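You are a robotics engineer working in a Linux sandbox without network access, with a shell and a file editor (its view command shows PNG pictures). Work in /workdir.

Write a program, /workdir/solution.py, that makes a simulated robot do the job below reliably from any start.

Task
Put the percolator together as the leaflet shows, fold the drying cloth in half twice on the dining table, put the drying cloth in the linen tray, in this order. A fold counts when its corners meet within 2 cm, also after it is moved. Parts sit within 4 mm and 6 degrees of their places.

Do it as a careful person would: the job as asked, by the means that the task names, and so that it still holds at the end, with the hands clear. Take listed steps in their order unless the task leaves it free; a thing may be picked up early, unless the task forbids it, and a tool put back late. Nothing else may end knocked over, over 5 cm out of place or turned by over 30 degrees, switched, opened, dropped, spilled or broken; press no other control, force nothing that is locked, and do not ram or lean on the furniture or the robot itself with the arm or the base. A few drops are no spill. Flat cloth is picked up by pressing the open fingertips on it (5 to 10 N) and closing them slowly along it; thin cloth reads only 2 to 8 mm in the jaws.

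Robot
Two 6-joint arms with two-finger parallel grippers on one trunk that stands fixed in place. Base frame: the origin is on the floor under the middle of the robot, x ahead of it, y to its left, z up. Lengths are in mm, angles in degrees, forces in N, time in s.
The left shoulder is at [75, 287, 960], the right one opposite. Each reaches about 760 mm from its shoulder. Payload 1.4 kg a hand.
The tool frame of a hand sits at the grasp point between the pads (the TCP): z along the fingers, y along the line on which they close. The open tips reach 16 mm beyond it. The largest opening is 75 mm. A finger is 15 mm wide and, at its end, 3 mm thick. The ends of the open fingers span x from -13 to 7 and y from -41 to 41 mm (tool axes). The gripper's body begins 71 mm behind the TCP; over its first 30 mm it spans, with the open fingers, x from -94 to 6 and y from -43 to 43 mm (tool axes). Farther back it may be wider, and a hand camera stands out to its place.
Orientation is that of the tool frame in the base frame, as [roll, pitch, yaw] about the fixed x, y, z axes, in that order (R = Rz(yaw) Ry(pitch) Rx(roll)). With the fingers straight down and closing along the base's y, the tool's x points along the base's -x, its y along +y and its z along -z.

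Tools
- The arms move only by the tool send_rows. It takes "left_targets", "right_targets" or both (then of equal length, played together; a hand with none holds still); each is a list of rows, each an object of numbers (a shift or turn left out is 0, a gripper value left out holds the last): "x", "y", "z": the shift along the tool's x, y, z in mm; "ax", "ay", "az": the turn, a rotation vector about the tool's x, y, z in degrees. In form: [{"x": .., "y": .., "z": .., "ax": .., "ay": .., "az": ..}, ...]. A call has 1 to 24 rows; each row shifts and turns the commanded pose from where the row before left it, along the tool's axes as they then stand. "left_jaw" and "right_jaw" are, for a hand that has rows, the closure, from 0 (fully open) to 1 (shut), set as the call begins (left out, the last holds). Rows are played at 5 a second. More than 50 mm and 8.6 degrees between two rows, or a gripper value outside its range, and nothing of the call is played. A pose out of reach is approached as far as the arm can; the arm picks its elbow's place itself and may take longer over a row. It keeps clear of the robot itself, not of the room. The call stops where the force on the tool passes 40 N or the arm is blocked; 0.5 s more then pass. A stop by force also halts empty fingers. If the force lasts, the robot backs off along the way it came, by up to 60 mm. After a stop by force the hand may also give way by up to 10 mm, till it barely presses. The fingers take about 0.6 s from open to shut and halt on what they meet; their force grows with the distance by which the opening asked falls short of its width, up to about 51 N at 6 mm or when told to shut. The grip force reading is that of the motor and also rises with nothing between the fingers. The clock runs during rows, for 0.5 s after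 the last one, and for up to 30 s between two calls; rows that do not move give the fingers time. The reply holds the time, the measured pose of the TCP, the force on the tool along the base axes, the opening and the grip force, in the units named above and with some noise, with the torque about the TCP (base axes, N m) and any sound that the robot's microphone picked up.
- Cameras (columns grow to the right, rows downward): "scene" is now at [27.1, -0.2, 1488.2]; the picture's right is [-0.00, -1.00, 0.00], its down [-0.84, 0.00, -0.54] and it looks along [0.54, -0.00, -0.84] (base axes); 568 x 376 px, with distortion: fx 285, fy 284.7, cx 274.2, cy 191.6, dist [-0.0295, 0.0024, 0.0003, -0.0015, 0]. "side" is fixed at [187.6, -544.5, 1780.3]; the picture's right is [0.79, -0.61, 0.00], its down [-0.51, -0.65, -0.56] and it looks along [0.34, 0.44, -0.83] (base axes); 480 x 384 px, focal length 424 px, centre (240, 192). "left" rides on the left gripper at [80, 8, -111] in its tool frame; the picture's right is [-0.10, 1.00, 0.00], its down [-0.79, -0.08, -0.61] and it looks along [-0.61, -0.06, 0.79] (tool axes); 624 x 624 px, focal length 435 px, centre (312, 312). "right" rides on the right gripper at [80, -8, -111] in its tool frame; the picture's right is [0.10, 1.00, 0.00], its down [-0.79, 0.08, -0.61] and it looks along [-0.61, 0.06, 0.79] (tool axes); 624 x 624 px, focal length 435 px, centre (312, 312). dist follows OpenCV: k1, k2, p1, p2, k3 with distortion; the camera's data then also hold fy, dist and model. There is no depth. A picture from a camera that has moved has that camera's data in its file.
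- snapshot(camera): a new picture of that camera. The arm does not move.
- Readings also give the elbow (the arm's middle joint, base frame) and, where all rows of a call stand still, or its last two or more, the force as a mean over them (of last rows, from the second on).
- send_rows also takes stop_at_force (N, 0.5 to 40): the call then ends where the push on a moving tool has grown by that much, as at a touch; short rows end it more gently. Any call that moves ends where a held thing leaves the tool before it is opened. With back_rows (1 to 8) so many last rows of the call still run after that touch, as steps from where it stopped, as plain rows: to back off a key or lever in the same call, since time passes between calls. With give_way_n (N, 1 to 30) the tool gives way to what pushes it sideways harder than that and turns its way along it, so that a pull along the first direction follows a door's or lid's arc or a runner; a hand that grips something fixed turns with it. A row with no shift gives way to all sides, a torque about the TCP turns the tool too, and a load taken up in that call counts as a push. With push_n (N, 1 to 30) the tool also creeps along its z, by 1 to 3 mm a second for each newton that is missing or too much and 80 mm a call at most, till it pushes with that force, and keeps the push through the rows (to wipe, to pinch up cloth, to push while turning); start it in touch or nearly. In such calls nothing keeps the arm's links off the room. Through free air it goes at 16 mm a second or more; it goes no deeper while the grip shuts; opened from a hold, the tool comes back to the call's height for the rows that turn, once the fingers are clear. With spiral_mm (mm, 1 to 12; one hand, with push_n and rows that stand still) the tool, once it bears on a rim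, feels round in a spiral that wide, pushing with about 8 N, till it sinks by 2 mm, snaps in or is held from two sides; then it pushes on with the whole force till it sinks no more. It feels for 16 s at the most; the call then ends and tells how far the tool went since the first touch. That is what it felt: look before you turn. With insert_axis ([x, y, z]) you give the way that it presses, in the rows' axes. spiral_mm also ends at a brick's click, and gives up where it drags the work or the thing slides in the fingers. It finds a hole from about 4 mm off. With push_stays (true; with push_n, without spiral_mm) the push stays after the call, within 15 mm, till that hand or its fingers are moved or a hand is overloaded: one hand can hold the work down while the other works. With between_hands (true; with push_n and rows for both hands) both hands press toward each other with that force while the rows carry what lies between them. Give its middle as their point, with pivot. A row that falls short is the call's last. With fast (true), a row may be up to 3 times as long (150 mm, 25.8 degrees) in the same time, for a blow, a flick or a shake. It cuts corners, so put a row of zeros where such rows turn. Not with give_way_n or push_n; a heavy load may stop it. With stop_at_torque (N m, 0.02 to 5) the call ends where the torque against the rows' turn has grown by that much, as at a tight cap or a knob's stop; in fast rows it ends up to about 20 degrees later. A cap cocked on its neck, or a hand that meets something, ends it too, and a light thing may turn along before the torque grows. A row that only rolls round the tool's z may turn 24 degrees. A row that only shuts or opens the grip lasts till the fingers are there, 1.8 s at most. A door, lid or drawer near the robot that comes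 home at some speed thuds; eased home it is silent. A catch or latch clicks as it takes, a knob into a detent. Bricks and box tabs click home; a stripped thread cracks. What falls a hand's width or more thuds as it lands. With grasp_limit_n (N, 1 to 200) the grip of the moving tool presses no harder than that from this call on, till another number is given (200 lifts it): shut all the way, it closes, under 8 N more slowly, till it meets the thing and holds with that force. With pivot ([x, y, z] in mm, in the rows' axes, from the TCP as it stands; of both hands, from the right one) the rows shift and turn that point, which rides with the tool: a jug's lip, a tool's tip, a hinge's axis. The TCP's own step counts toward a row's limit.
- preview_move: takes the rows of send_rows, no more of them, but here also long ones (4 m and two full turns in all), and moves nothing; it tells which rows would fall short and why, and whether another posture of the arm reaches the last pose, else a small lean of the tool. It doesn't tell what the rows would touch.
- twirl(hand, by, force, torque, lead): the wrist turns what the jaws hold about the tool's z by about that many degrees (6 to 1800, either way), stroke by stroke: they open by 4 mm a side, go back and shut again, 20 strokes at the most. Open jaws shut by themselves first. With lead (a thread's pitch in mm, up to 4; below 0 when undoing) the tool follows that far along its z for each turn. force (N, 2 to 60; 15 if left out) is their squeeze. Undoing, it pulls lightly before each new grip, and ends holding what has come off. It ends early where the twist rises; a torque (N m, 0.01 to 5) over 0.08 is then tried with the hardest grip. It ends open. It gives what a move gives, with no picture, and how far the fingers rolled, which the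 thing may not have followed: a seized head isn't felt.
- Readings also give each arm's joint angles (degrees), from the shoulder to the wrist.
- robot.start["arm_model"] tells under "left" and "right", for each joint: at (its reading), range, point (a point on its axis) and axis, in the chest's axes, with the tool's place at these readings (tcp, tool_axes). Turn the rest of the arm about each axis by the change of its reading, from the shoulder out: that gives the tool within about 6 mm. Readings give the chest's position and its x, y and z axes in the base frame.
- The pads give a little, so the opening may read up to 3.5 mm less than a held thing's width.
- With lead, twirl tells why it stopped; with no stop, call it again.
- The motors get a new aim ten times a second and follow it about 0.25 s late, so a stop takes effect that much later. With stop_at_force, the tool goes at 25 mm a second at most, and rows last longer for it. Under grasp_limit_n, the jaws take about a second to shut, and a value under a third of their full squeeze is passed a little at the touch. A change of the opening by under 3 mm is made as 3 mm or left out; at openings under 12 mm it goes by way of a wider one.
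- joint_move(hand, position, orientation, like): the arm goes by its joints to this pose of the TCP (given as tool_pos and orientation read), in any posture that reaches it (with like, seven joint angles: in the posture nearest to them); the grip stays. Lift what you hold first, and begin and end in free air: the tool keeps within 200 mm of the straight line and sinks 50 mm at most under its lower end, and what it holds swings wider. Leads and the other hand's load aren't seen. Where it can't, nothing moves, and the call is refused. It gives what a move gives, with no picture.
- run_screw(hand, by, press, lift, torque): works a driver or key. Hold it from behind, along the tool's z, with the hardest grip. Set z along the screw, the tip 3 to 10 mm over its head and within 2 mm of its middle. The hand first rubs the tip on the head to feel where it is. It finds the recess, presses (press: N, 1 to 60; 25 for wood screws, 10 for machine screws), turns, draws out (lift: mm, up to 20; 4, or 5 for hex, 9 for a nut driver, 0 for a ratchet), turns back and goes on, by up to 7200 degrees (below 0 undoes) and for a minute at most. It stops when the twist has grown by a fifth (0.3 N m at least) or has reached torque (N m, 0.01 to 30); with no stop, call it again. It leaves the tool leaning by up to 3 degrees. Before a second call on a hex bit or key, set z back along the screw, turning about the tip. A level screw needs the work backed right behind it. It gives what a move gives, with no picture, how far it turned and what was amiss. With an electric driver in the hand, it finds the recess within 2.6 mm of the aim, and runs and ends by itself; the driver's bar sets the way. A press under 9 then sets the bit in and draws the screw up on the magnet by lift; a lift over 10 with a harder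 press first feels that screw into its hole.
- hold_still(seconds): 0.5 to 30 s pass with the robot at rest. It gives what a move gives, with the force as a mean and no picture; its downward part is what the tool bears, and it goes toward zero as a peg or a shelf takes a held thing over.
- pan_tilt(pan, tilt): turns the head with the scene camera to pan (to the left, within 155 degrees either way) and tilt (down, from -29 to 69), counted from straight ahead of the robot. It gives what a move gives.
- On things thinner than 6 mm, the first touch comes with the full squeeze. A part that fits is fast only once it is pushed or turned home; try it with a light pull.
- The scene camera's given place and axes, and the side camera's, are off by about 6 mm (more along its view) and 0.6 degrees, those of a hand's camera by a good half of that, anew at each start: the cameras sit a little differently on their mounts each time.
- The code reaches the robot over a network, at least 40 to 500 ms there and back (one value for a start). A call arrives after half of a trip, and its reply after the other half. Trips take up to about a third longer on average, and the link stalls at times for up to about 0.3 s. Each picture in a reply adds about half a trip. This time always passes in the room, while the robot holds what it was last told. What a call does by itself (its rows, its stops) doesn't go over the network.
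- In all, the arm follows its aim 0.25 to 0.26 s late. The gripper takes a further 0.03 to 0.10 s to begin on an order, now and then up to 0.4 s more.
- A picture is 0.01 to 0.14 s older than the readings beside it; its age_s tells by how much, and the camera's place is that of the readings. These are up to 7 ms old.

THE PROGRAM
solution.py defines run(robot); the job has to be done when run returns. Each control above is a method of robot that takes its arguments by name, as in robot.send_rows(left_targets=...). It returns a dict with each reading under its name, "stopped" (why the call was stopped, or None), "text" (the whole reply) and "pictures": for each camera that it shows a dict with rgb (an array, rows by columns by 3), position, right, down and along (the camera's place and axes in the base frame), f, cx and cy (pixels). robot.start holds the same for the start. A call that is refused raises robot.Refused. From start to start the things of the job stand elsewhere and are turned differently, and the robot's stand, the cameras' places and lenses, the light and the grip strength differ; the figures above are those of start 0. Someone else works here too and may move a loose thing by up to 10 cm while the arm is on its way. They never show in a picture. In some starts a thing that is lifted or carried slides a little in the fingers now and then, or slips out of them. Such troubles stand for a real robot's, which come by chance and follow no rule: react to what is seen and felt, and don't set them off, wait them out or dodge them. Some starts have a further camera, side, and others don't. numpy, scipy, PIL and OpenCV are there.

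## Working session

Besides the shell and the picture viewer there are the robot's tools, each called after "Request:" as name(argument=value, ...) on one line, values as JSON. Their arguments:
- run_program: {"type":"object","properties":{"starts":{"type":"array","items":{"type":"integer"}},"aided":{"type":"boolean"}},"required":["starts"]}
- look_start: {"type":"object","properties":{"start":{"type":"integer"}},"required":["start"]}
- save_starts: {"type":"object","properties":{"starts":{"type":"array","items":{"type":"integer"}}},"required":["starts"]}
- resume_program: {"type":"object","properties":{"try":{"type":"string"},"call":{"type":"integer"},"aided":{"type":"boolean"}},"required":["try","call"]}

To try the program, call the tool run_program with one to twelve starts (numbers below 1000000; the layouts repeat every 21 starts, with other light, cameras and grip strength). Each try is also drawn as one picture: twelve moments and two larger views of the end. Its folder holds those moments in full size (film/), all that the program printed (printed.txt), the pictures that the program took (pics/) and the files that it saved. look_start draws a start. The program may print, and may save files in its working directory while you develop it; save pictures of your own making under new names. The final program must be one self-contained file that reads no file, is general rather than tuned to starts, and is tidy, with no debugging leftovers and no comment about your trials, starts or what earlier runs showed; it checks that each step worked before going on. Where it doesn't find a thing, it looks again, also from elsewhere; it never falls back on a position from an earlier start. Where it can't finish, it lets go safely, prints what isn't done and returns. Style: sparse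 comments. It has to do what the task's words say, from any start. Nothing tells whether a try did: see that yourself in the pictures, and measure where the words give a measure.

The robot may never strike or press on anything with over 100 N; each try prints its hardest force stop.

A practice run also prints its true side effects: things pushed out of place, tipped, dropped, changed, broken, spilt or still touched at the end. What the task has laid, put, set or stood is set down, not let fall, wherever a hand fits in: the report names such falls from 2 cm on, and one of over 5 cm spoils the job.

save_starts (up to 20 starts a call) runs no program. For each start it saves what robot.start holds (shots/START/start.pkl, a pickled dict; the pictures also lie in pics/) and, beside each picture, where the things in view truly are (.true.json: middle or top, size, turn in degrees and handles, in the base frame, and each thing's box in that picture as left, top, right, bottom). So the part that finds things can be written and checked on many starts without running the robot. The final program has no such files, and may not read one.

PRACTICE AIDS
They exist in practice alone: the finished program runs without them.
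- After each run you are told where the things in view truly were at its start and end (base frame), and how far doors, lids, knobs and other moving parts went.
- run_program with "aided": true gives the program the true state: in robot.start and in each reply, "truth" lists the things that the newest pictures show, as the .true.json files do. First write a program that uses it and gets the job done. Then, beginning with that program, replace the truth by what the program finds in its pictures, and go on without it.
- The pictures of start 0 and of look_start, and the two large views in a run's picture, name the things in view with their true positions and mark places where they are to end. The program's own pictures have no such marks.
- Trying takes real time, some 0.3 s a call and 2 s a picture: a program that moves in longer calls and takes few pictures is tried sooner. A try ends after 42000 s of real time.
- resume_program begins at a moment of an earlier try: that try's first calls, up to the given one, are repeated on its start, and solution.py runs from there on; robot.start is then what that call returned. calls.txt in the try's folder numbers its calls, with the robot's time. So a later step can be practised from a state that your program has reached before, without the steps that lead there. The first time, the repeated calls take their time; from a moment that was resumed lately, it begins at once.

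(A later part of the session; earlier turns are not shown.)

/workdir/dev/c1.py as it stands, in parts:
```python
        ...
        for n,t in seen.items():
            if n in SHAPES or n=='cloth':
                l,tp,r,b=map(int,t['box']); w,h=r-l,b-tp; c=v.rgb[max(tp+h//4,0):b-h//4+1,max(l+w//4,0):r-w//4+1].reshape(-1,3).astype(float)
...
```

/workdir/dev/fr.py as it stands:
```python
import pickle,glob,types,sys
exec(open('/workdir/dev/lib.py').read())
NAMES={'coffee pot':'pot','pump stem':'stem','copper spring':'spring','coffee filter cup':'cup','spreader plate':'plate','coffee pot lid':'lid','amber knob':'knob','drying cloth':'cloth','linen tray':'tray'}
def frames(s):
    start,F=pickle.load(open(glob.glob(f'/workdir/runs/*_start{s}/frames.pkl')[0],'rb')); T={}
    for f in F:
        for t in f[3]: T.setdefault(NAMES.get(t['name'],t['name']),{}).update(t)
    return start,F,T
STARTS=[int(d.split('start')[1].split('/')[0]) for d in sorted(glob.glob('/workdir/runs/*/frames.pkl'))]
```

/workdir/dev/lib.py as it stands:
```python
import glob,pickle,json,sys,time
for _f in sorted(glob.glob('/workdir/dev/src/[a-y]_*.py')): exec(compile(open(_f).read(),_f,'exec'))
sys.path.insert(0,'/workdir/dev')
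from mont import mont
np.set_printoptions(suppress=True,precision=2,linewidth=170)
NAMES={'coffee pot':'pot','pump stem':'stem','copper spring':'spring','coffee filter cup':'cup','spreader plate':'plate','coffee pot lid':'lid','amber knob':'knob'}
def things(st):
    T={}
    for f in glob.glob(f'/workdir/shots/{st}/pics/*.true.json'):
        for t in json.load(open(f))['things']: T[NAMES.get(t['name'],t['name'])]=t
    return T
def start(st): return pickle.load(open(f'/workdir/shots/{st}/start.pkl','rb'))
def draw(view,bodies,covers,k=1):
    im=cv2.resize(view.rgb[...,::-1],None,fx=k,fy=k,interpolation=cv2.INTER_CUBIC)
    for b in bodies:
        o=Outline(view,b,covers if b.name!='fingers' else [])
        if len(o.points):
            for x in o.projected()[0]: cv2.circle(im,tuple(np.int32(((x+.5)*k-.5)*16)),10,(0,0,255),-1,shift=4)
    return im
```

```bash
cd /workdir && cat dev/x_cl.py dev/x21.py dev/x22_good.py dev/x24.py
```

```text
def cl(robot,tag=''):
    T=truth(robot); c=T.get('drying cloth',{}); C=np.array(c.get('own_corners',np.zeros((4,3))),float); LOG('CLOTH',tag,C.astype(int).tolist(),c.get('lies_open'),c.get('top_z'))
    if 'side' in START[0]['pictures']: robot.snapshot(camera='side')
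    return C
def both(j,goals,step=25,**kw):
    paths={a:between(a.aim,a.reading_for(g[0]-16*g[1][:,2],g[1]),step) for a,g in goals.items()}; n=max(map(len,paths.values()))
    return j.play({a:[(a.aim[0]+(paths[a][-1][0]-a.aim[0])*k/n,rot(rotvec(paths[a][-1][1]@a.aim[1].T)*k/n)@a.aim[1]) for k in range(1,n+1)] for a in goals},**kw)
def tip(a): p,R=a.pose(); return p+16*R[:,2]
def pinch(j,a,at,R,w=30,F=7,G=30):
    j.jaws(a,w); j.travel(a,at+30*UP-16*R[:,2],R)
    j.glide(a,at+8*UP-16*R[:,2],R,10); j.settle(a,at+8*UP-16*R[:,2],R)
    ax=list(map(float,-UP@a.pose()[1]))
    j.play({a:[]},10,push_n=F,insert_axis=ax,push_stays=True); j.view(a.side)
    pass
    j.jaws(a,0,rest=8,push_n=F,insert_axis=ax,grasp_limit_n=G); j.view(a.side)
    LOG('shut',a.side,'w',w,'F',F,tip(a)-at,'WIDTH',a.width,a.force); a.aim=a.p,a.R
def park(j):
    j.travel(j.left,np.array([250,430,1000.]),facing(30,5)); j.travel(j.right,np.array([250,-400,1000.]),facing(0,10))
def prep(robot):
    START[0]=robot.start; j=Assembler(robot); T=aided(j,robot); L,Rr=j.left,j.right
    for a in(L,Rr): j.calibrate(a,(75,40))
    j.travel(Rr,np.array([300,-300,1000.]),facing(0,10)); j.look(Rr)
    j.travel(Rr,np.array([250,-400,1000.]),facing(0,10)); j.look(Rr)
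    j.travel(L,np.array([330,-20,950.]),facing(-60,15)); j.look(L)
    j.travel(L,np.array([340,0,900.]),facing(-70,25)); j.look(L)
    park(j); return j,T
import pickle,types
def keep(j,robot,name):
    pickle.dump((START[0],j.belief.mean,j.belief.cov,j.belief.index,j.room.leaflet,j.room.wall,j.room.pot_yaw,{n:p.known for n,p in j.parts.items()}),open(name+'.pkl','wb'))
    r=robot.hold_still(seconds=0.5); LOG('KEEP',name,r['time']); print('KEEP',name,r['time'])
START=[None]
def again(robot,path):
    s,m,c,i,leaf,wall,py,kn=pickle.load(open(path,'rb')); START[0]=s
    j=Assembler(types.SimpleNamespace(start=s)); j.robot=robot; j.belief.mean,j.belief.cov,j.belief.index=m,c,i; j.room.leaflet,j.room.wall,j.room.pot_yaw=leaf,wall,py
    for n in kn: j.parts[n].known=kn[n]
    j.busy=[]; j.take(robot.hold_still(seconds=0.5))
    for a in j.arms.values(): a.aim=a.p,a.R
    return j
def fold1(j,robot,C):
    L,Rr=j.left,j.right
    C=C[np.argsort(C[:,0])]; near=C[:2][np.argsort(C[:2,1])]; far=C[2:][np.argsort(C[2:,1])]
    mid=(near+far)/2; ey=unit(mid[1]-mid[0]); ex=np.cross(ey,UP); yaw=heading(ex)
    R={L:facing(yaw-90,0),Rr:facing(yaw+90,-10)}; at={L:mid[1]-65*ey,Rr:mid[0]+65*ey}
    for a in(L,Rr): pinch(j,a,at[a],R[a],50)
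    at={a:np.r_[tip(a)[:2],751] for a in at}
    for dx,dz in((0,70),(0,150),(70,150),(50,115),(10,75),(-30,35),(-62,8)):
        both(j,{a:(at[a]+dx*ex+dz*UP,R[a]) for a in at})
    j.play({L:[],Rr:[]},5,left_jaw=.7,right_jaw=.7)
    j.play({a:between(a.aim,(a.aim[0]+60*UP,a.aim[1]),20) for a in at}); park(j); return cl(robot,'fold 1')
def unpinch(j,a,w):
    ax=list(map(float,-UP@a.pose()[1]))
    j.jaws(a,w,rest=6,push_n=4,insert_axis=ax); j.nudge(a,35*UP)
def sweep(j,a,edge,inward,R0,depth,gap,layers,F=7,G=50,pics=True):
    """edge-push: inner finger fixed"""
    def pose(w):
        h=1.2*layers; roll=min(np.arctan2(h,w+3),12*DEG); R=rot(np.cross(inward,UP)*roll)@R0
        return np.r_[edge[:2],750]+inward*(depth-w/2*np.cos(roll))+UP*(w/2+1.5)*np.sin(roll)-16*R[:,2],R
    w=depth+gap; j.jaws(a,w); p,R=pose(w); j.travel(a,p+35*UP,R); j.glide(a,p+10*UP,R,10); j.settle(a,p+10*UP,R)
    ax=lambda: list(map(float,-UP@a.pose()[1]))
    j.play({a:[]},10,push_n=F,insert_axis=ax(),push_stays=True); j.view(a.side); LOG('  pressed',a.pose()[0]-p,a.force)
    ws=list(np.linspace(w,14,int((w-14)/7)+2)[1:])+[0]
    for k,w in enumerate(ws):
        p,R=pose(max(w,2*layers)); now=a.pose(); a.aim=a.p,a.R; d=p-now[0]; d[2]=0
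        j.play({a:between(a.aim,(a.p+d,R@now[1].T@a.R),4)},1 if w else 5,push_n=F,insert_axis=ax(),push_stays=True,grasp_limit_n=G,**{a.side+'_jaw':float(1-w/75)})
        LOG('  step',w,a.width,a.pose()[0]-p,a.force,j.reply['time'])
        if pics and (k%2==1 or w==0): j.view(a.side)
    a.aim=a.p,a.R
import json
def nextpar():
    q=json.load(open('/workdir/dev/queue.json')); json.dump(q[1:] or q,open('/workdir/dev/queue.json','w')); LOG('PAR',str(q[0])); return q[0]
def spread(C): return round(max(norm(a-b) for a in C for b in C))
def fold1(j,robot,C,w=50,inset=65,pull=3,roll=30):
    L,Rr=j.left,j.right
    C=C[np.argsort(C[:,0])]; near=C[:2][np.argsort(C[:2,1])]; far=C[2:][np.argsort(C[2:,1])]
    mid=(near+far)/2; ey=unit(mid[1]-mid[0]); ex=np.cross(ey,UP); yaw=heading(ex)
    R={L:facing(yaw-90,0),Rr:facing(yaw+90,-10)}; at={L:mid[1]-inset*ey,Rr:mid[0]+inset*ey}
    for a in(L,Rr): pinch(j,a,at[a],R[a],w)
    at={a:np.r_[tip(a)[:2],751]+pull*ey*-a.mirror for a in at}; x0=490-mid[:,0].mean()
    for dx,dz,r in((0,70,0),(0,140,roll/2),(x0,140,roll),(x0-70,105,roll),(x0-170,8,roll)):
        both(j,{a:(at[a]+dx*ex+dz*UP,rot(-ey*r*DEG)@R[a]) for a in at}); cl(robot,(dx,dz)); LOG(tip(L),tip(Rr),L.force,Rr.force)
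    j.play({L:[],Rr:[]},5,left_jaw=.75,right_jaw=.75)
    j.play({a:between(a.aim,(a.aim[0]+50*UP-30*ex,a.aim[1]),20) for a in at}); park(j); return cl(robot,'fold 1')
def lay2(j,robot,R,ex,ey,tag='fold 2'):
    L=j.left; m=np.r_[tip(L)[:2],751]; y0=-60-m[1]
    for dy,dz,roll in((0,100,0),(0,200,20),(y0,200,35),(y0+110,150,35),(y0+190,70,35),(y0+260,10,35)):
        Rk=rot(-ex*roll*DEG)@R; both(j,{L:(m+dy*ey+dz*UP,Rk)})
        if dz in(200,150) and roll==35: C=cl(robot,('HANG',dz,L.width,*tip(L).round()))
    j.jaws(L,22,rest=5); j.nudge(L,40*UP+30*ey); park(j); C=cl(robot,tag); LOG('RESULT',spread(C),(C-C.mean(0))[:,:2].round().astype(int).tolist()); return C
def rub(j,robot,a,at,R,moves,F=7,w=0):
    j.jaws(a,w); j.travel(a,at+30*UP-16*R[:,2],R); j.glide(a,at+10*UP-16*R[:,2],R,10)
    ax=lambda: list(map(float,-UP@a.pose()[1]))
    j.play({a:[]},10,push_n=F,insert_axis=ax(),push_stays=True); C0=cl(robot,('pressed',*tip(a).round(1)))
    for d in moves:
        t=tip(a); j.nudge(a,d,step=5,push_n=F,insert_axis=ax(),push_stays=True); C=np.array(truth(robot)['drying cloth']['own_corners'])
        LOG('RUB',F,(tip(a)-t).round(),(C-C0)[:,:2].astype(int).tolist(),a.force); C0=C; j.view(a.side)
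    j.nudge(a,40*UP)
def lean_for(a,t,R0,toward,most=50):
    """least lean (wrist away from `toward`) that reaches tip t"""
    for r in range(0,most+1,5):
        R=rot(np.cross(toward,UP)*r*DEG)@R0
        if a.solve(t-16*R[:,2],R)[1]<.5: return r
    return most
def result(j,robot,tag='end'):
    park(j); C=cl(robot,tag); LOG('RESULT',spread(C),(C-C.mean(0))[:,:2].round().astype(int).tolist(),C[:,2].astype(int).tolist()); return C
def corners(robot): return np.array(truth(robot)['drying cloth']['own_corners'],float)
def rel(robot,tag,o,ex,ey):
    C=corners(robot); D=C-o; LOG('STEP',tag,'x',(D@ex).round().astype(int),'y',(D@ey).round().astype(int),'z',C[:,2].astype(int)-750); return C
def pics(j,*c):
    for n in c: j.robot.snapshot(camera=n)
def fold1o(j,robot,C,w=62,inset=50,pull=3,roll=15,edge=345,extra=0):
    L,Rr=j.left,j.right
    C=C[np.argsort(C[:,0])]; near=C[:2][np.argsort(C[:2,1])]; far=C[2:][np.argsort(C[2:,1])]
    mid=(near+far)/2; ey=unit(mid[1]-mid[0]); ex=np.cross(ey,UP); yaw=heading(ex)
    R={L:facing(yaw-90,0),Rr:facing(yaw+90,0)}; at={L:mid[1]-inset*ey,Rr:mid[0]+inset*ey}
    for a in(L,Rr): pinch(j,a,at[a],R[a],w)
    at={a:np.r_[tip(a)[:2],751]+pull*ey*-a.mirror for a in at}; x0=edge-47-mid[:,0].mean()
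    for dx,dz,r in((0,70,0),(0,140,0),(x0,140,roll),(x0+70,105,roll),(x0+170+extra,8,roll)):
        both(j,{a:(at[a]+dx*ex+dz*UP,rot(ey*r*DEG)@R[a]) for a in at}); rel(robot,(dx,dz),tip(L),ex,ey)
    j.play({L:[],Rr:[]},5,left_jaw=.75,right_jaw=.75)
    j.play({a:between(a.aim,(a.aim[0]+50*UP+10*ex,a.aim[1]),20) for a in at}); park(j); return cl(robot,'fold 1')
def to(j,a,t,R,step=20,**k): return j.glide(a,t-16*R[:,2],R,step,**k)
def fine(j,a,t,R): j.settle(a,t-16*R[:,2],R)
def shift(j,a,d,step=8,**k): return j.play({a:between(a.aim,(a.aim[0]+d,a.aim[1]),step)},**k)
def J(a,w): return {a.side+'_jaw':float(np.clip(1-w/75,0,1))}
def hump(j,a,at,R,w0=74,w1=34,depth=10):
    j.jaws(a,w0); j.travel(a,at+35*UP-16*R[:,2],R); to(j,a,at+8*UP,R,10); fine(j,a,at+8*UP,R)
    shift(j,a,-(8+depth)*UP,5,rest=2); LOG('STEP pressed',(tip(a)-at).round(1),a.force)
    for w in np.linspace(w0,w1,4)[1:]: j.jaws(a,w,rest=3)
    LOG('STEP humped',(tip(a)-at).round(1),a.force,a.width); t=tip(a)
    shift(j,a,(depth+3)*UP,5); shift(j,a,45*UP,15,**J(a,w1+10)); return t
def edgehold(j,a,edge,inward,R,depth=25,gap=14,press=8,G=40,steps=3):
    w=depth+gap; at=np.r_[edge[:2],750]+inward*(depth-w/2); j.jaws(a,w)
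    j.travel(a,at+45*UP-16*R[:,2],R); to(j,a,at+24*UP,R,10); fine(j,a,at+24*UP,R); pics(j,a.side)
    shift(j,a,-(24+press)*UP,6,rest=2); LOG('STEP edge',(tip(a)-at).round(1),a.force)
    for k in range(1,steps+1):
        shift(j,a,inward*w/2/steps,4,rest=2 if k<steps else 6,grasp_limit_n=G,**J(a,w*(1-k/steps)))
    LOG('STEP edge shut',(tip(a)-at).round(1),a.force,a.width); pics(j,a.side)
def pair(j,holds,R,c0,c,turn,extra={},step=25,**kw):
    Z=rot(UP*turn*DEG); return both(j,{a:(c+Z@(holds[a]-c0),Z@extra.get(a,EYE)@R[a]) for a in holds},step,**kw)
def summary(C,turn=0):
    D=(C-C.mean(0))@rot(UP*turn*DEG); return spread(C),D[:,:2].round().astype(int).tolist(),(C[:,2]-750).astype(int).tolist()
def edgehold(j,a,edge,inward,R0,depth=25,gap=12,h=3.5,press=10,G=40,steps=3,cap=15,slide=1.):
    w0=depth+gap; e=np.r_[edge[:2],750]
    def pose(w):
        roll=min(np.arctan2(h,w+3),cap*DEG); R=rot(np.cross(inward,UP)*roll)@R0
        return e+inward*(depth-w0/2+slide*(w0-w)/2)+UP*(w/2+1.5)*np.sin(roll)-16*R[:,2],R
    j.jaws(a,w0); p,R=pose(w0); j.travel(a,p+45*UP,R); j.glide(a,p+20*UP,R,10); j.settle(a,p+20*UP,R)
    shift(j,a,-(20+press)*UP,6,rest=2); LOG('STEP edge',h,(a.pose()[0]-p).round(1),a.force); pics(j,a.side)
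    for k in range(1,steps+1):
        w=w0*(1-k/steps); p1,R1=pose(max(w,3))
        j.play({a:between(a.aim,(a.aim[0]+p1-p,R1@R.T@a.aim[1]),3)},2 if k<steps else 6,grasp_limit_n=G,**J(a,w)); p,R=p1,R1
        if k==2: pics(j,a.side)
    LOG('STEP edge shut',(a.pose()[0]-p).round(1),a.force,'WIDTH',a.width)
def frame(robot):
    C=corners(robot); r,l=C[:2].mean(0),C[2:].mean(0); ey=unit((l-r)*[1,1,0]); ex=np.cross(ey,UP); M=(r+l)/2; M[2]=750
    return M,ex,ey,heading(ex)
def pinch2(j,a,at,R,w=45,depth=14,G=40):
    j.jaws(a,w); j.travel(a,at+40*UP-16*R[:,2],R); to(j,a,at+18*UP,R,10); fine(j,a,at+18*UP,R)
    shift(j,a,-(18+depth)*UP,6,rest=2); LOG('STEP pressed',(tip(a)-at).round(1),a.force)
    for x in(2*w/3,w/3): j.jaws(a,x,rest=2)
    j.jaws(a,0,rest=6,grasp_limit_n=G); LOG('STEP pinched',(tip(a)-at).round(1),a.force,'WIDTH',a.width)
def best_pitch(a,t,yaw,ps=(0,8,16,24,32,40)):
    for p in ps:
        R=facing(yaw,p)
        if a.solve(t-16*R[:,2],R)[1]<.3 and a.solve(t+6*UP+8*unit((t-a.base)*[1,1,0])-16*R[:,2],R)[1]<.3: return p
    return ps[-1]
def fold1t(j,robot,C,turn=-20,w=62,inset=45,pull=3,edge=360,roll=0):
    L,Rr=j.left,j.right
    C=C[np.argsort(C[:,0])]; near=C[:2][np.argsort(C[:2,1])]; far=C[2:][np.argsort(C[2:,1])]
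    mid=(near+far)/2; ey=unit(mid[1]-mid[0]); ex=np.cross(ey,UP); yaw=heading(ex)
    R={L:facing(yaw-90,0),Rr:facing(yaw+90,0)}; at={L:mid[1]-inset*ey,Rr:mid[0]+inset*ey}
    for a in(L,Rr): pinch2(j,a,at[a],R[a],w,depth=16)
    at={a:np.r_[tip(a)[:2],750]+pull*ey*-a.mirror for a in at}; c0=(at[L]+at[Rr])/2
    d=level(turn); E=np.array([edge,c0[1],750]); t=turn-yaw
    for c,k in((c0+70*UP,0),(c0+140*UP,0),(E-47*d+140*UP,t),(E+23*d+105*UP,t),(E+123*d+9*UP,t)):
        Z=rot(UP*k*DEG); goals={}
        for a in at:
            p=c+Z@(at[a]-c0); y=yaw+k+90*a.mirror; goals[a]=(p,facing(y,best_pitch(a,p,y)))
        both(j,goals); rel(robot,(*(c-c0).round(),),tip(L),Z@ex,Z@ey)
    j.play({L:[],Rr:[]},5,left_jaw=.75,right_jaw=.75)
    j.play({a:between(a.aim,(a.aim[0]+50*UP,a.aim[1]),20) for a in at}); park(j); return cl(robot,'fold 1')
def neck(j,a,at,yaw,T=35,w=74,depth=14,G=40,strokes=(),look=True,go=True):
    R=facing(yaw,T,180); d=level(yaw); t=at+5.5*np.cos(T*DEG)*d+5.5*np.sin(T*DEG)*UP
    if go: j.jaws(a,w); j.travel(a,t+40*UP-16*R[:,2],R)
    for k,w1 in enumerate(list(strokes)+[0]):
        to(j,a,t+14*UP,R,10); fine(j,a,t+14*UP,R); shift(j,a,-(14+depth)*UP,6,rest=2); LOG('STEP pressed',((tip(a)-t)@rot(UP*yaw*DEG)).round(1),a.force)
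        if look: pics(j,a.side)
        for x in np.linspace(w,max(w1,12),4)[1:]:
            j.jaws(a,x,rest=2)
        if look: pics(j,a.side)
        if w1: shift(j,a,(depth+8)*UP,6); j.jaws(a,w)
    j.jaws(a,0,rest=6,grasp_limit_n=G); LOG('STEP necked',((tip(a)-t)@rot(UP*yaw*DEG)).round(1),a.force,'WIDTH',a.width)
    if look: pics(j,a.side)
    return R
def teal_points(j,cam,z=752):
    v=j.view(cam); r,g,b=np.moveaxis(cv2.GaussianBlur(v.rgb,(0,0),1).astype(float),-1,0)
    m=cv2.morphologyEx(np.uint8(((g-r)/(g+r+20)>.17)&(g>.75*b)),cv2.MORPH_OPEN,np.ones((3,3)))
    return v.cast(np.argwhere(m)[:,::-1].astype(float),z)
def edge_at(j,cam,M,ex,ey,ys,far=False,z=752):
    D=teal_points(j,cam,z)-M; x,y=D@ex,D@ey
    return [np.percentile(x[(abs(y-k)<4)&(abs(x-(125 if far else 20))<60)],99.7 if far else .3) for k in ys]
def layout(j,at,R,c0,path,robot,ex,ey,leans={},step=25,pic=()):
    for n,(c,t,k) in enumerate(path):
        pair(j,at,R,c0,c,t,{a:rot(-ex*k[a]*DEG) for a in k},step); Z=rot(UP*t*DEG); a,b=at
        rel(robot,(*(c-c0).round(),a.width,b.width,*((tip(a)-tip(b))@Z@np.array([ex,ey,UP]).T).round()),tip(b),Z@ex,Z@ey)
        if n in pic: pics(j,'side')
    return Z@ex,Z@ey
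def crel(robot,tag,turn=0):
    t=truth(robot)['drying cloth']; C=np.array(t['own_corners'],float); LOG('STEP',tag,*summary(C,turn),C.mean(0).round(),t.get('lies_open'),t.get('top_z')); return C
def reach(j,a,t,yaw,step=30,lean=0):
    R=facing(yaw,0); out=unit((t-a.base)*[1,1,0])
    for p in range(0,61,5):
        Q=rot(np.cross(out,UP)*p*DEG)@R
        if a.solve(t+8*out-16*Q[:,2],Q)[1]<.3: break
    return to(j,a,t,Q,step)
def poses(j,a,ps,step=25,**kw):
    path=[a.aim]
    for t,R in ps: path+=between(path[-1],a.reading_for(t-16*R[:,2],R),step)
    return j.play({a:path[1:]},**kw)
def flip(j,robot,a,A,B,yaw,T,ex,ey,slack=.9,hi=65,M=None,pic=True):
    mid=(A+B)/2; r=norm(B-A)/2
    def pose(th):
        s=np.sin(th*DEG); return mid+(A-mid)*np.cos(th*DEG)+UP*r*slack*s,facing(yaw,T+(hi-T)*s,th-90)
    for ths in((15,30,45),(60,75,90),(105,120,135),(150,160)):
        poses(j,a,[pose(t) for t in ths]); rel(robot,('flip',ths[-1],a.width),M,ex,ey)
        if pic: pics(j,'side')
def fold1h(j,robot,C,turn=0,w=62,inset=45,pull=3,edge=360,dy=0):
    L,Rr=j.left,j.right
    C=C[np.argsort(C[:,0])]; near=C[:2][np.argsort(C[:2,1])]; far=C[2:][np.argsort(C[2:,1])]
    mid=(near+far)/2; ey=unit(mid[1]-mid[0]); ex=np.cross(ey,UP); yaw=heading(ex)
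    R={L:facing(yaw-90,0),Rr:facing(yaw+90,0)}; at={L:mid[1]-inset*ey,Rr:mid[0]+inset*ey}
    for a in(L,Rr): pinch2(j,a,at[a],R[a],w,depth=16)
    at={a:np.r_[tip(a)[:2],750]+pull*ey*-a.mirror for a in at}; c0=(at[L]+at[Rr])/2
    d=level(turn); E=np.array([edge,c0[1]+dy,750]); t=turn-yaw
    for c,k in((c0+70*UP,0),(c0+140*UP,0),(E-47*d+140*UP,t),(E+23*d+105*UP,t),(E+123*d+9*UP,t)):
        Z=rot(UP*k*DEG); goals={}
        for a in at:
            p=c+Z@(at[a]-c0); y=yaw+k+90*a.mirror; goals[a]=(p,facing(y,best_pitch(a,p,y)))
        both(j,goals)
    j.jaws(Rr,19,rest=5); shift(j,Rr,50*UP,20); j.travel(Rr,np.array([250,-400,1000.]),facing(0,10))
def lean(a,t,yaw,extra=8):
    R=facing(yaw,0); out=unit((t-a.base)*[1,1,0]); Q=rot(np.multiply.outer(np.arange(0,61,3.),np.cross(out,UP))*DEG)@R
    miss=a.solve(t+extra*out-16*Q[...,2],Q)[1]; return t,Q[np.argmin(np.maximum(miss,.3))]
def rail(t,yaw,pitch,spin,w):
    return t+w/2*(np.cos(pitch*DEG)*level(yaw)+np.sin(pitch*DEG)*UP),facing(yaw,pitch,spin)
def goto(j,a,t,R): j.travel(a,t-16*R[:,2],R)
def railclose(j,a,t,yaw,pitch,spin,w,n=4,rise=0,G=40):
    for k in range(1,n+1):
        x=w*(1-k/n); poses(j,a,[rail(t+rise*UP*k/n,yaw,pitch,spin,max(x,3))],rest=1 if k<n else 6,grasp_limit_n=G,**J(a,x))
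def fold1n(j,robot,C,w=62,inset=45,pull=3,crease=345,dy=30):
    L,Rr=j.left,j.right
    C=C[np.argsort(C[:,0])]; near=C[:2][np.argsort(C[:2,1])]; far=C[2:][np.argsort(C[2:,1])]
    mid=(near+far)/2; ey=unit(mid[1]-mid[0]); ex=np.cross(ey,UP); yaw=heading(ex)
    at={L:mid[1]-inset*ey,Rr:mid[0]+inset*ey}
    for a in(L,Rr): pinch2(j,a,at[a],facing(yaw+90,0),w,depth=16)
    at={a:np.r_[tip(a)[:2],750]+pull*ey*-a.mirror for a in at}; c0=(at[L]+at[Rr])/2
    d=EYE[0]; E=np.array([crease,c0[1]+dy,750])
    for c,k in((c0+70*UP,0),(c0+140*UP,0),(E+170*d+140*UP,-yaw),(E+100*d+105*UP,-yaw),(E+9*UP,-yaw)):
        Z=rot(UP*k*DEG); both(j,{a:lean(a,c+Z@(at[a]-c0),yaw+k+90) for a in at})
    j.jaws(Rr,19,rest=5); shift(j,Rr,50*UP,20); j.travel(Rr,np.array([250,-400,1000.]),facing(0,10))
def run(robot):
    j=again(robot,'/workdir/runs/013_start2/flat.pkl'); L=j.left; fold1n(j,robot,corners(robot)); M,ex,ey,yaw=frame(robot); rel(robot,('held',*M.round(),*tip(j.left).round()),M,ex,ey); keep(j,robot,'held'); pics(j,'side')
    t=np.r_[tip(L)[:2],750]
    for x,y,z,w in [[10,0,100,80],[40,0,175,20],[70,-20,180,-50],[85,-40,175,-100]]:
        poses(j,L,[lean(L,t+[x,y,z],w)]); rel(robot,(x,y,z,w,L.width),np.r_[tip(L)[:2],750],EYE[0],EYE[1]); pics(j,'side')
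    keep(j,robot,'turned')
def run(robot):
    j=again(robot,'/workdir/runs/079_start2/turned.pkl'); L,Rr=j.left,j.right
    C=corners(robot); O=np.r_[C[:2].mean(0)[:2],750]; Y=85; a=level(Y); b=level(Y+90); t=tip(L)
    poses(j,L,[(t+8*UP,facing(-100,20))]); C=rel(robot,'lean',O,a,b)
    H=C[2:].mean(0); R=facing(80,63); g=H+22*level(80)+17*UP; j.jaws(Rr,75)
    goto(j,Rr,g-90*level(80)+10*UP,R); to(j,Rr,g,R,10); fine(j,Rr,g,R); rel(robot,'in',O,a,b)
    j.jaws(Rr,30,rest=2); j.jaws(Rr,0,rest=6,grasp_limit_n=40); rel(robot,('clamped',Rr.width,*((tip(Rr)-O)@np.c_[a,b,UP]).round()),O,a,b); keep(j,robot,'clamped')
    F=facing(Y-22,90,-90)
    def pose(al,bl,zl,lp,lr,ar,br,zr,tau,sg):
        both(j,{L:(O+al*a+bl*b+zl*UP,rot(-a*lr*DEG)@facing(Y-180,lp)),Rr:(O+ar*a+br*b+zr*UP,rot((tau*b+sg*a)*DEG)@F)},20)
        C=rel(robot,(al,zl,L.width,Rr.width,round(norm(tip(L)-tip(Rr)))),O,a,b); pics(j,'left'); LOG('STEP in tool',((C[2:]-tip(Rr))@Rr.pose()[1]).round().tolist(),'R',((tip(Rr)-O)@np.c_[a,b,UP]).round(),'L',((tip(L)-O)@np.c_[a,b,UP]).round())
    pose(188,70,178,25,10,155,15,100,15,55)
    pose(180,85,165,30,10,150,15,105,35,0)
    pose(165,110,135,28,35,138,15,112,35,10)
    pose(110,115,100,28,45,82,15,88,35,20)
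    pose(65,115,50,28,45,36,15,42,35,22)
    pose(45,115,22,28,45,16,15,14,35,22); pics(j,'right')
    j.jaws(L,20,rest=5); shift(j,L,30*UP+15*b,15); poses(j,L,[(O+110*a+40*b+110*UP,rot(-a*10*DEG)@facing(Y-180,20))]); rel(robot,'L off',O,a,b); pics(j,'left')
    j.jaws(Rr,12,rest=5); shift(j,Rr,-40*level(62)+3*UP,8); rel(robot,'R off',O,a,b); shift(j,Rr,80*UP-10*a,20); poses(j,L,[lean(L,O+20*a+70*b+130*UP,Y-180)]);  pics(j,'left'); crel(robot,'RESULT',Y-90)
def pin(j,a,at,R,depth=8):
    j.jaws(a,0); goto(j,a,at+40*UP,R); to(j,a,at+20*UP,R,10); fine(j,a,at+20*UP,R); shift(j,a,-(20+depth)*UP,6,rest=2); LOG('STEP pin',(tip(a)-at).round(),a.force)
def run(robot):
    j=again(robot,'/workdir/runs/081_start2/quarter.pkl'); L,Rr=j.left,j.right; P=nextpar(); Y=87
    C=crel(robot,'start',Y-90); V=lambda x,y,z=0: np.array([x,y,750.+z]); T=V(417,411); tx=level(-9); a=level(Y); b=level(Y+90); p=P['p']; w=P['w']; h=Y-180; O=V(437,-18)
    E=V(415,179,0)+P['b']*b; j.jaws(L,w); goto(j,L,*rail(E+20*a+50*UP,h,p,-90,w))
    pin(j,Rr,O+P['pa']*a+P['pb']*b+4*UP,facing(60,35))
    poses(j,L,[rail(E+20*a+8*UP,h,p,-90,w)],10); fine(j,L,*rail(E+20*a+8*UP,h,p,-90,w)); E=E-P['z']*UP
    poses(j,L,[rail(E+20*a,h,p,-90,w)],4); pics(j,'left')
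    for d in (10,25,P['d']):
        poses(j,L,[rail(E-d*a,h,p,-90,w)],5); crel(robot,('in',*(tip(L)-rail(E-d*a,h,p,-90,w)[0]).round(),*L.force),Y-90); pics(j,'left')
    E=E-d*a
    for x in (32,24,16,8,0):
        poses(j,L,[rail(E-a*P['s']*(1-x/32)+P['rise']*UP*(1-x/32),h,p,-90,max(x,3))],rest=1 if x else 6,grasp_limit_n=40,**J(L,x))
    crel(robot,('held',L.width),Y-90); pics(j,'left'); t=tip(L); shift(j,Rr,60*UP-20*a,15);  crel(robot,'unpinned',Y-90); j.travel(Rr,np.array([250,-400,1000.]),facing(0,10))
    poses(j,L,[(t+80*UP-15*a,facing(h,45,-90)),(t+230*UP-90*a,facing(h,30,-90))]); crel(robot,'hang',Y-90)
    A=T+8*UP+95*tx; poses(j,L,[(A+230*UP,facing(-9,45,-90))]); crel(robot,'hang',81)
    for s,k in((10,170),(75,105),(185,12)): poses(j,L,[(A-s*tx+k*UP,facing(-9,35,-90))]); crel(robot,(s,k),81)
    j.jaws(L,20,rest=5); shift(j,L,30*UP-25*tx,15); shift(j,L,70*UP,15); poses(j,L,[lean(L,T+170*UP-20*tx,-9)]); pics(j,'left'); crel(robot,'RESULT',81)
```

```bash
cd /workdir/dev && sed -i "s/if n in SHAPES or n=='cloth':/if (n in SHAPES or n=='cloth') and 'box' in t:/" c1.py && python3 c1.py
```

```text
ref 120
[[-0.13, -0.09, -0.02, 0.03, 0.06], [-0.17, -0.13, -0.05, 0.0, 0.04], [0.0, 0.0, 0.0, 0.0, 0.0], [0.0, 0.0, 0.0, 0.0, 0.0], [0.0, 0.0, 0.0, 0.0, 0.0]]
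pot 105
[[0.07, 0.15, 0.26, 0.35, 0.47], [0.07, 0.14, 0.25, 0.32, 0.39], [0.06, 0.17, 0.27, 0.39, 0.49], [0.09, 0.19, 0.3, 0.39, 0.46], [-1.43, -1.21, -0.98, -0.74, -0.57]]
stem 80
[[-0.04, 0.02, 0.07, 0.13, 0.15], [-0.13, 0.0, 0.06, 0.1, 0.18], [0.02, 0.05, 0.1, 0.15, 0.17], [-0.01, 0.03, 0.09, 0.17, 0.24], [-0.88, -0.5, -0.22, 0.07, 0.31]]
spring 60
[[-0.64, -0.54, -0.47, -0.36, -0.24], [-0.95, -0.74, -0.55, -0.41, -0.25], [-0.6, -0.54, -0.43, -0.35, -0.27], [-0.86, -0.67, -0.48, -0.37, -0.27], [-1.52, -1.36, -1.05, -0.89, -0.62]]
cup 80
[[0.0, 0.02, 0.09, 0.14, 0.21], [-0.08, -0.03, 0.04, 0.12, 0.17], [-0.0, 0.04, 0.12, 0.17, 0.21], [-0.04, 0.0, 0.11, 0.18, 0.24], [-1.71, -1.58, -1.17, -0.9, -0.63]]
plate 97
[[-0.33, -0.28, -0.22, -0.07, 0.0], [-0.93, -0.81, -0.71, -0.5, -0.18], [-0.28, -0.24, -0.19, -0.08, -0.0], [-0.85, -0.73, -0.66, -0.51, -0.19], [-0.96, -0.81, -0.5, -0.05, 0.1]]
lid 87
[[0.05, 0.21, 0.32, 0.43, 0.54], [0.05, 0.25, 0.32, 0.43, 0.48], [0.09, 0.25, 0.35, 0.43, 0.52], [0.1, 0.32, 0.4, 0.45, 0.49], [-1.11, -0.92, -0.72, -0.48, -0.35]]
knob 75
[[-0.5, -0.46, -0.41, -0.37, -0.32], [-0.84, -0.79, -0.7, -0.58, -0.5], [-0.44, -0.42, -0.38, -0.35, -0.32], [-0.83, -0.74, -0.65, -0.52, -0.41], [-0.68, -0.43, -0.27, -0.17, -0.02]]
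cloth 116
[[0.62, 0.68, 0.73, 0.79, 0.83], [-0.03, 0.02, 0.09, 0.13, 0.15], [0.67, 0.71, 0.76, 0.8, 0.85], [0.08, 0.1, 0.13, 0.17, 0.25], [-0.98, -0.91, -0.82, -0.75, -0.63]]
```

```bash
cd /workdir/dev && cat mont.py && cat > p0.py <<'E'
from fr import *
s=int(sys.argv[1]); st,F,T=frames(s)
ims=[]
for k in [0,7,8,9,10,11,12,13,14]:
    im=np.asarray(F[k][2]['rgb'],np.uint8)[...,::-1]
    if k: im=im[::-1,::-1]
    ims.append(cv2.resize(im,(500,500) if k else (500,331)))
ims[0]=np.pad(ims[0],((0,169),(0,0),(0,0)))
cv2.imwrite('/workdir/pics/m.png',np.vstack([np.hstack(ims[i:i+3]) for i in (0,3,6)]))
print(STARTS)
E
python3 p0.py 42
```

```text
import sys,cv2,numpy as np
def mont(ims,out,cols=3,w=None,labels=None):
    ims=[cv2.imread(i) if isinstance(i,str) else i for i in ims]
    if w: ims=[cv2.resize(i,(w,int(i.shape[0]*w/i.shape[1])),interpolation=cv2.INTER_AREA if w<i.shape[1] else cv2.INTER_CUBIC) for i in ims]
    H=max(i.shape[0] for i in ims);W=max(i.shape[1] for i in ims)
    rows=(len(ims)+cols-1)//cols
    M=np.zeros((rows*H,cols*W,3),np.uint8)
    for k,i in enumerate(ims):
        i=i.copy()
        cv2.putText(i,str(labels[k] if labels else k),(4,18),0,.55,(0,255,255),2)
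        M[k//cols*H:k//cols*H+i.shape[0],k%cols*W:k%cols*W+i.shape[1]]=i
    cv2.imwrite(out,M)
if __name__=='__main__':
    f=sys.argv[3:]
    mont(f,'/workdir/pics/m.png',int(sys.argv[1]),int(sys.argv[2]),[x.split('/')[-1][:-4] for x in f])
[42, 43, 45, 46, 47, 50, 53, 59]
```

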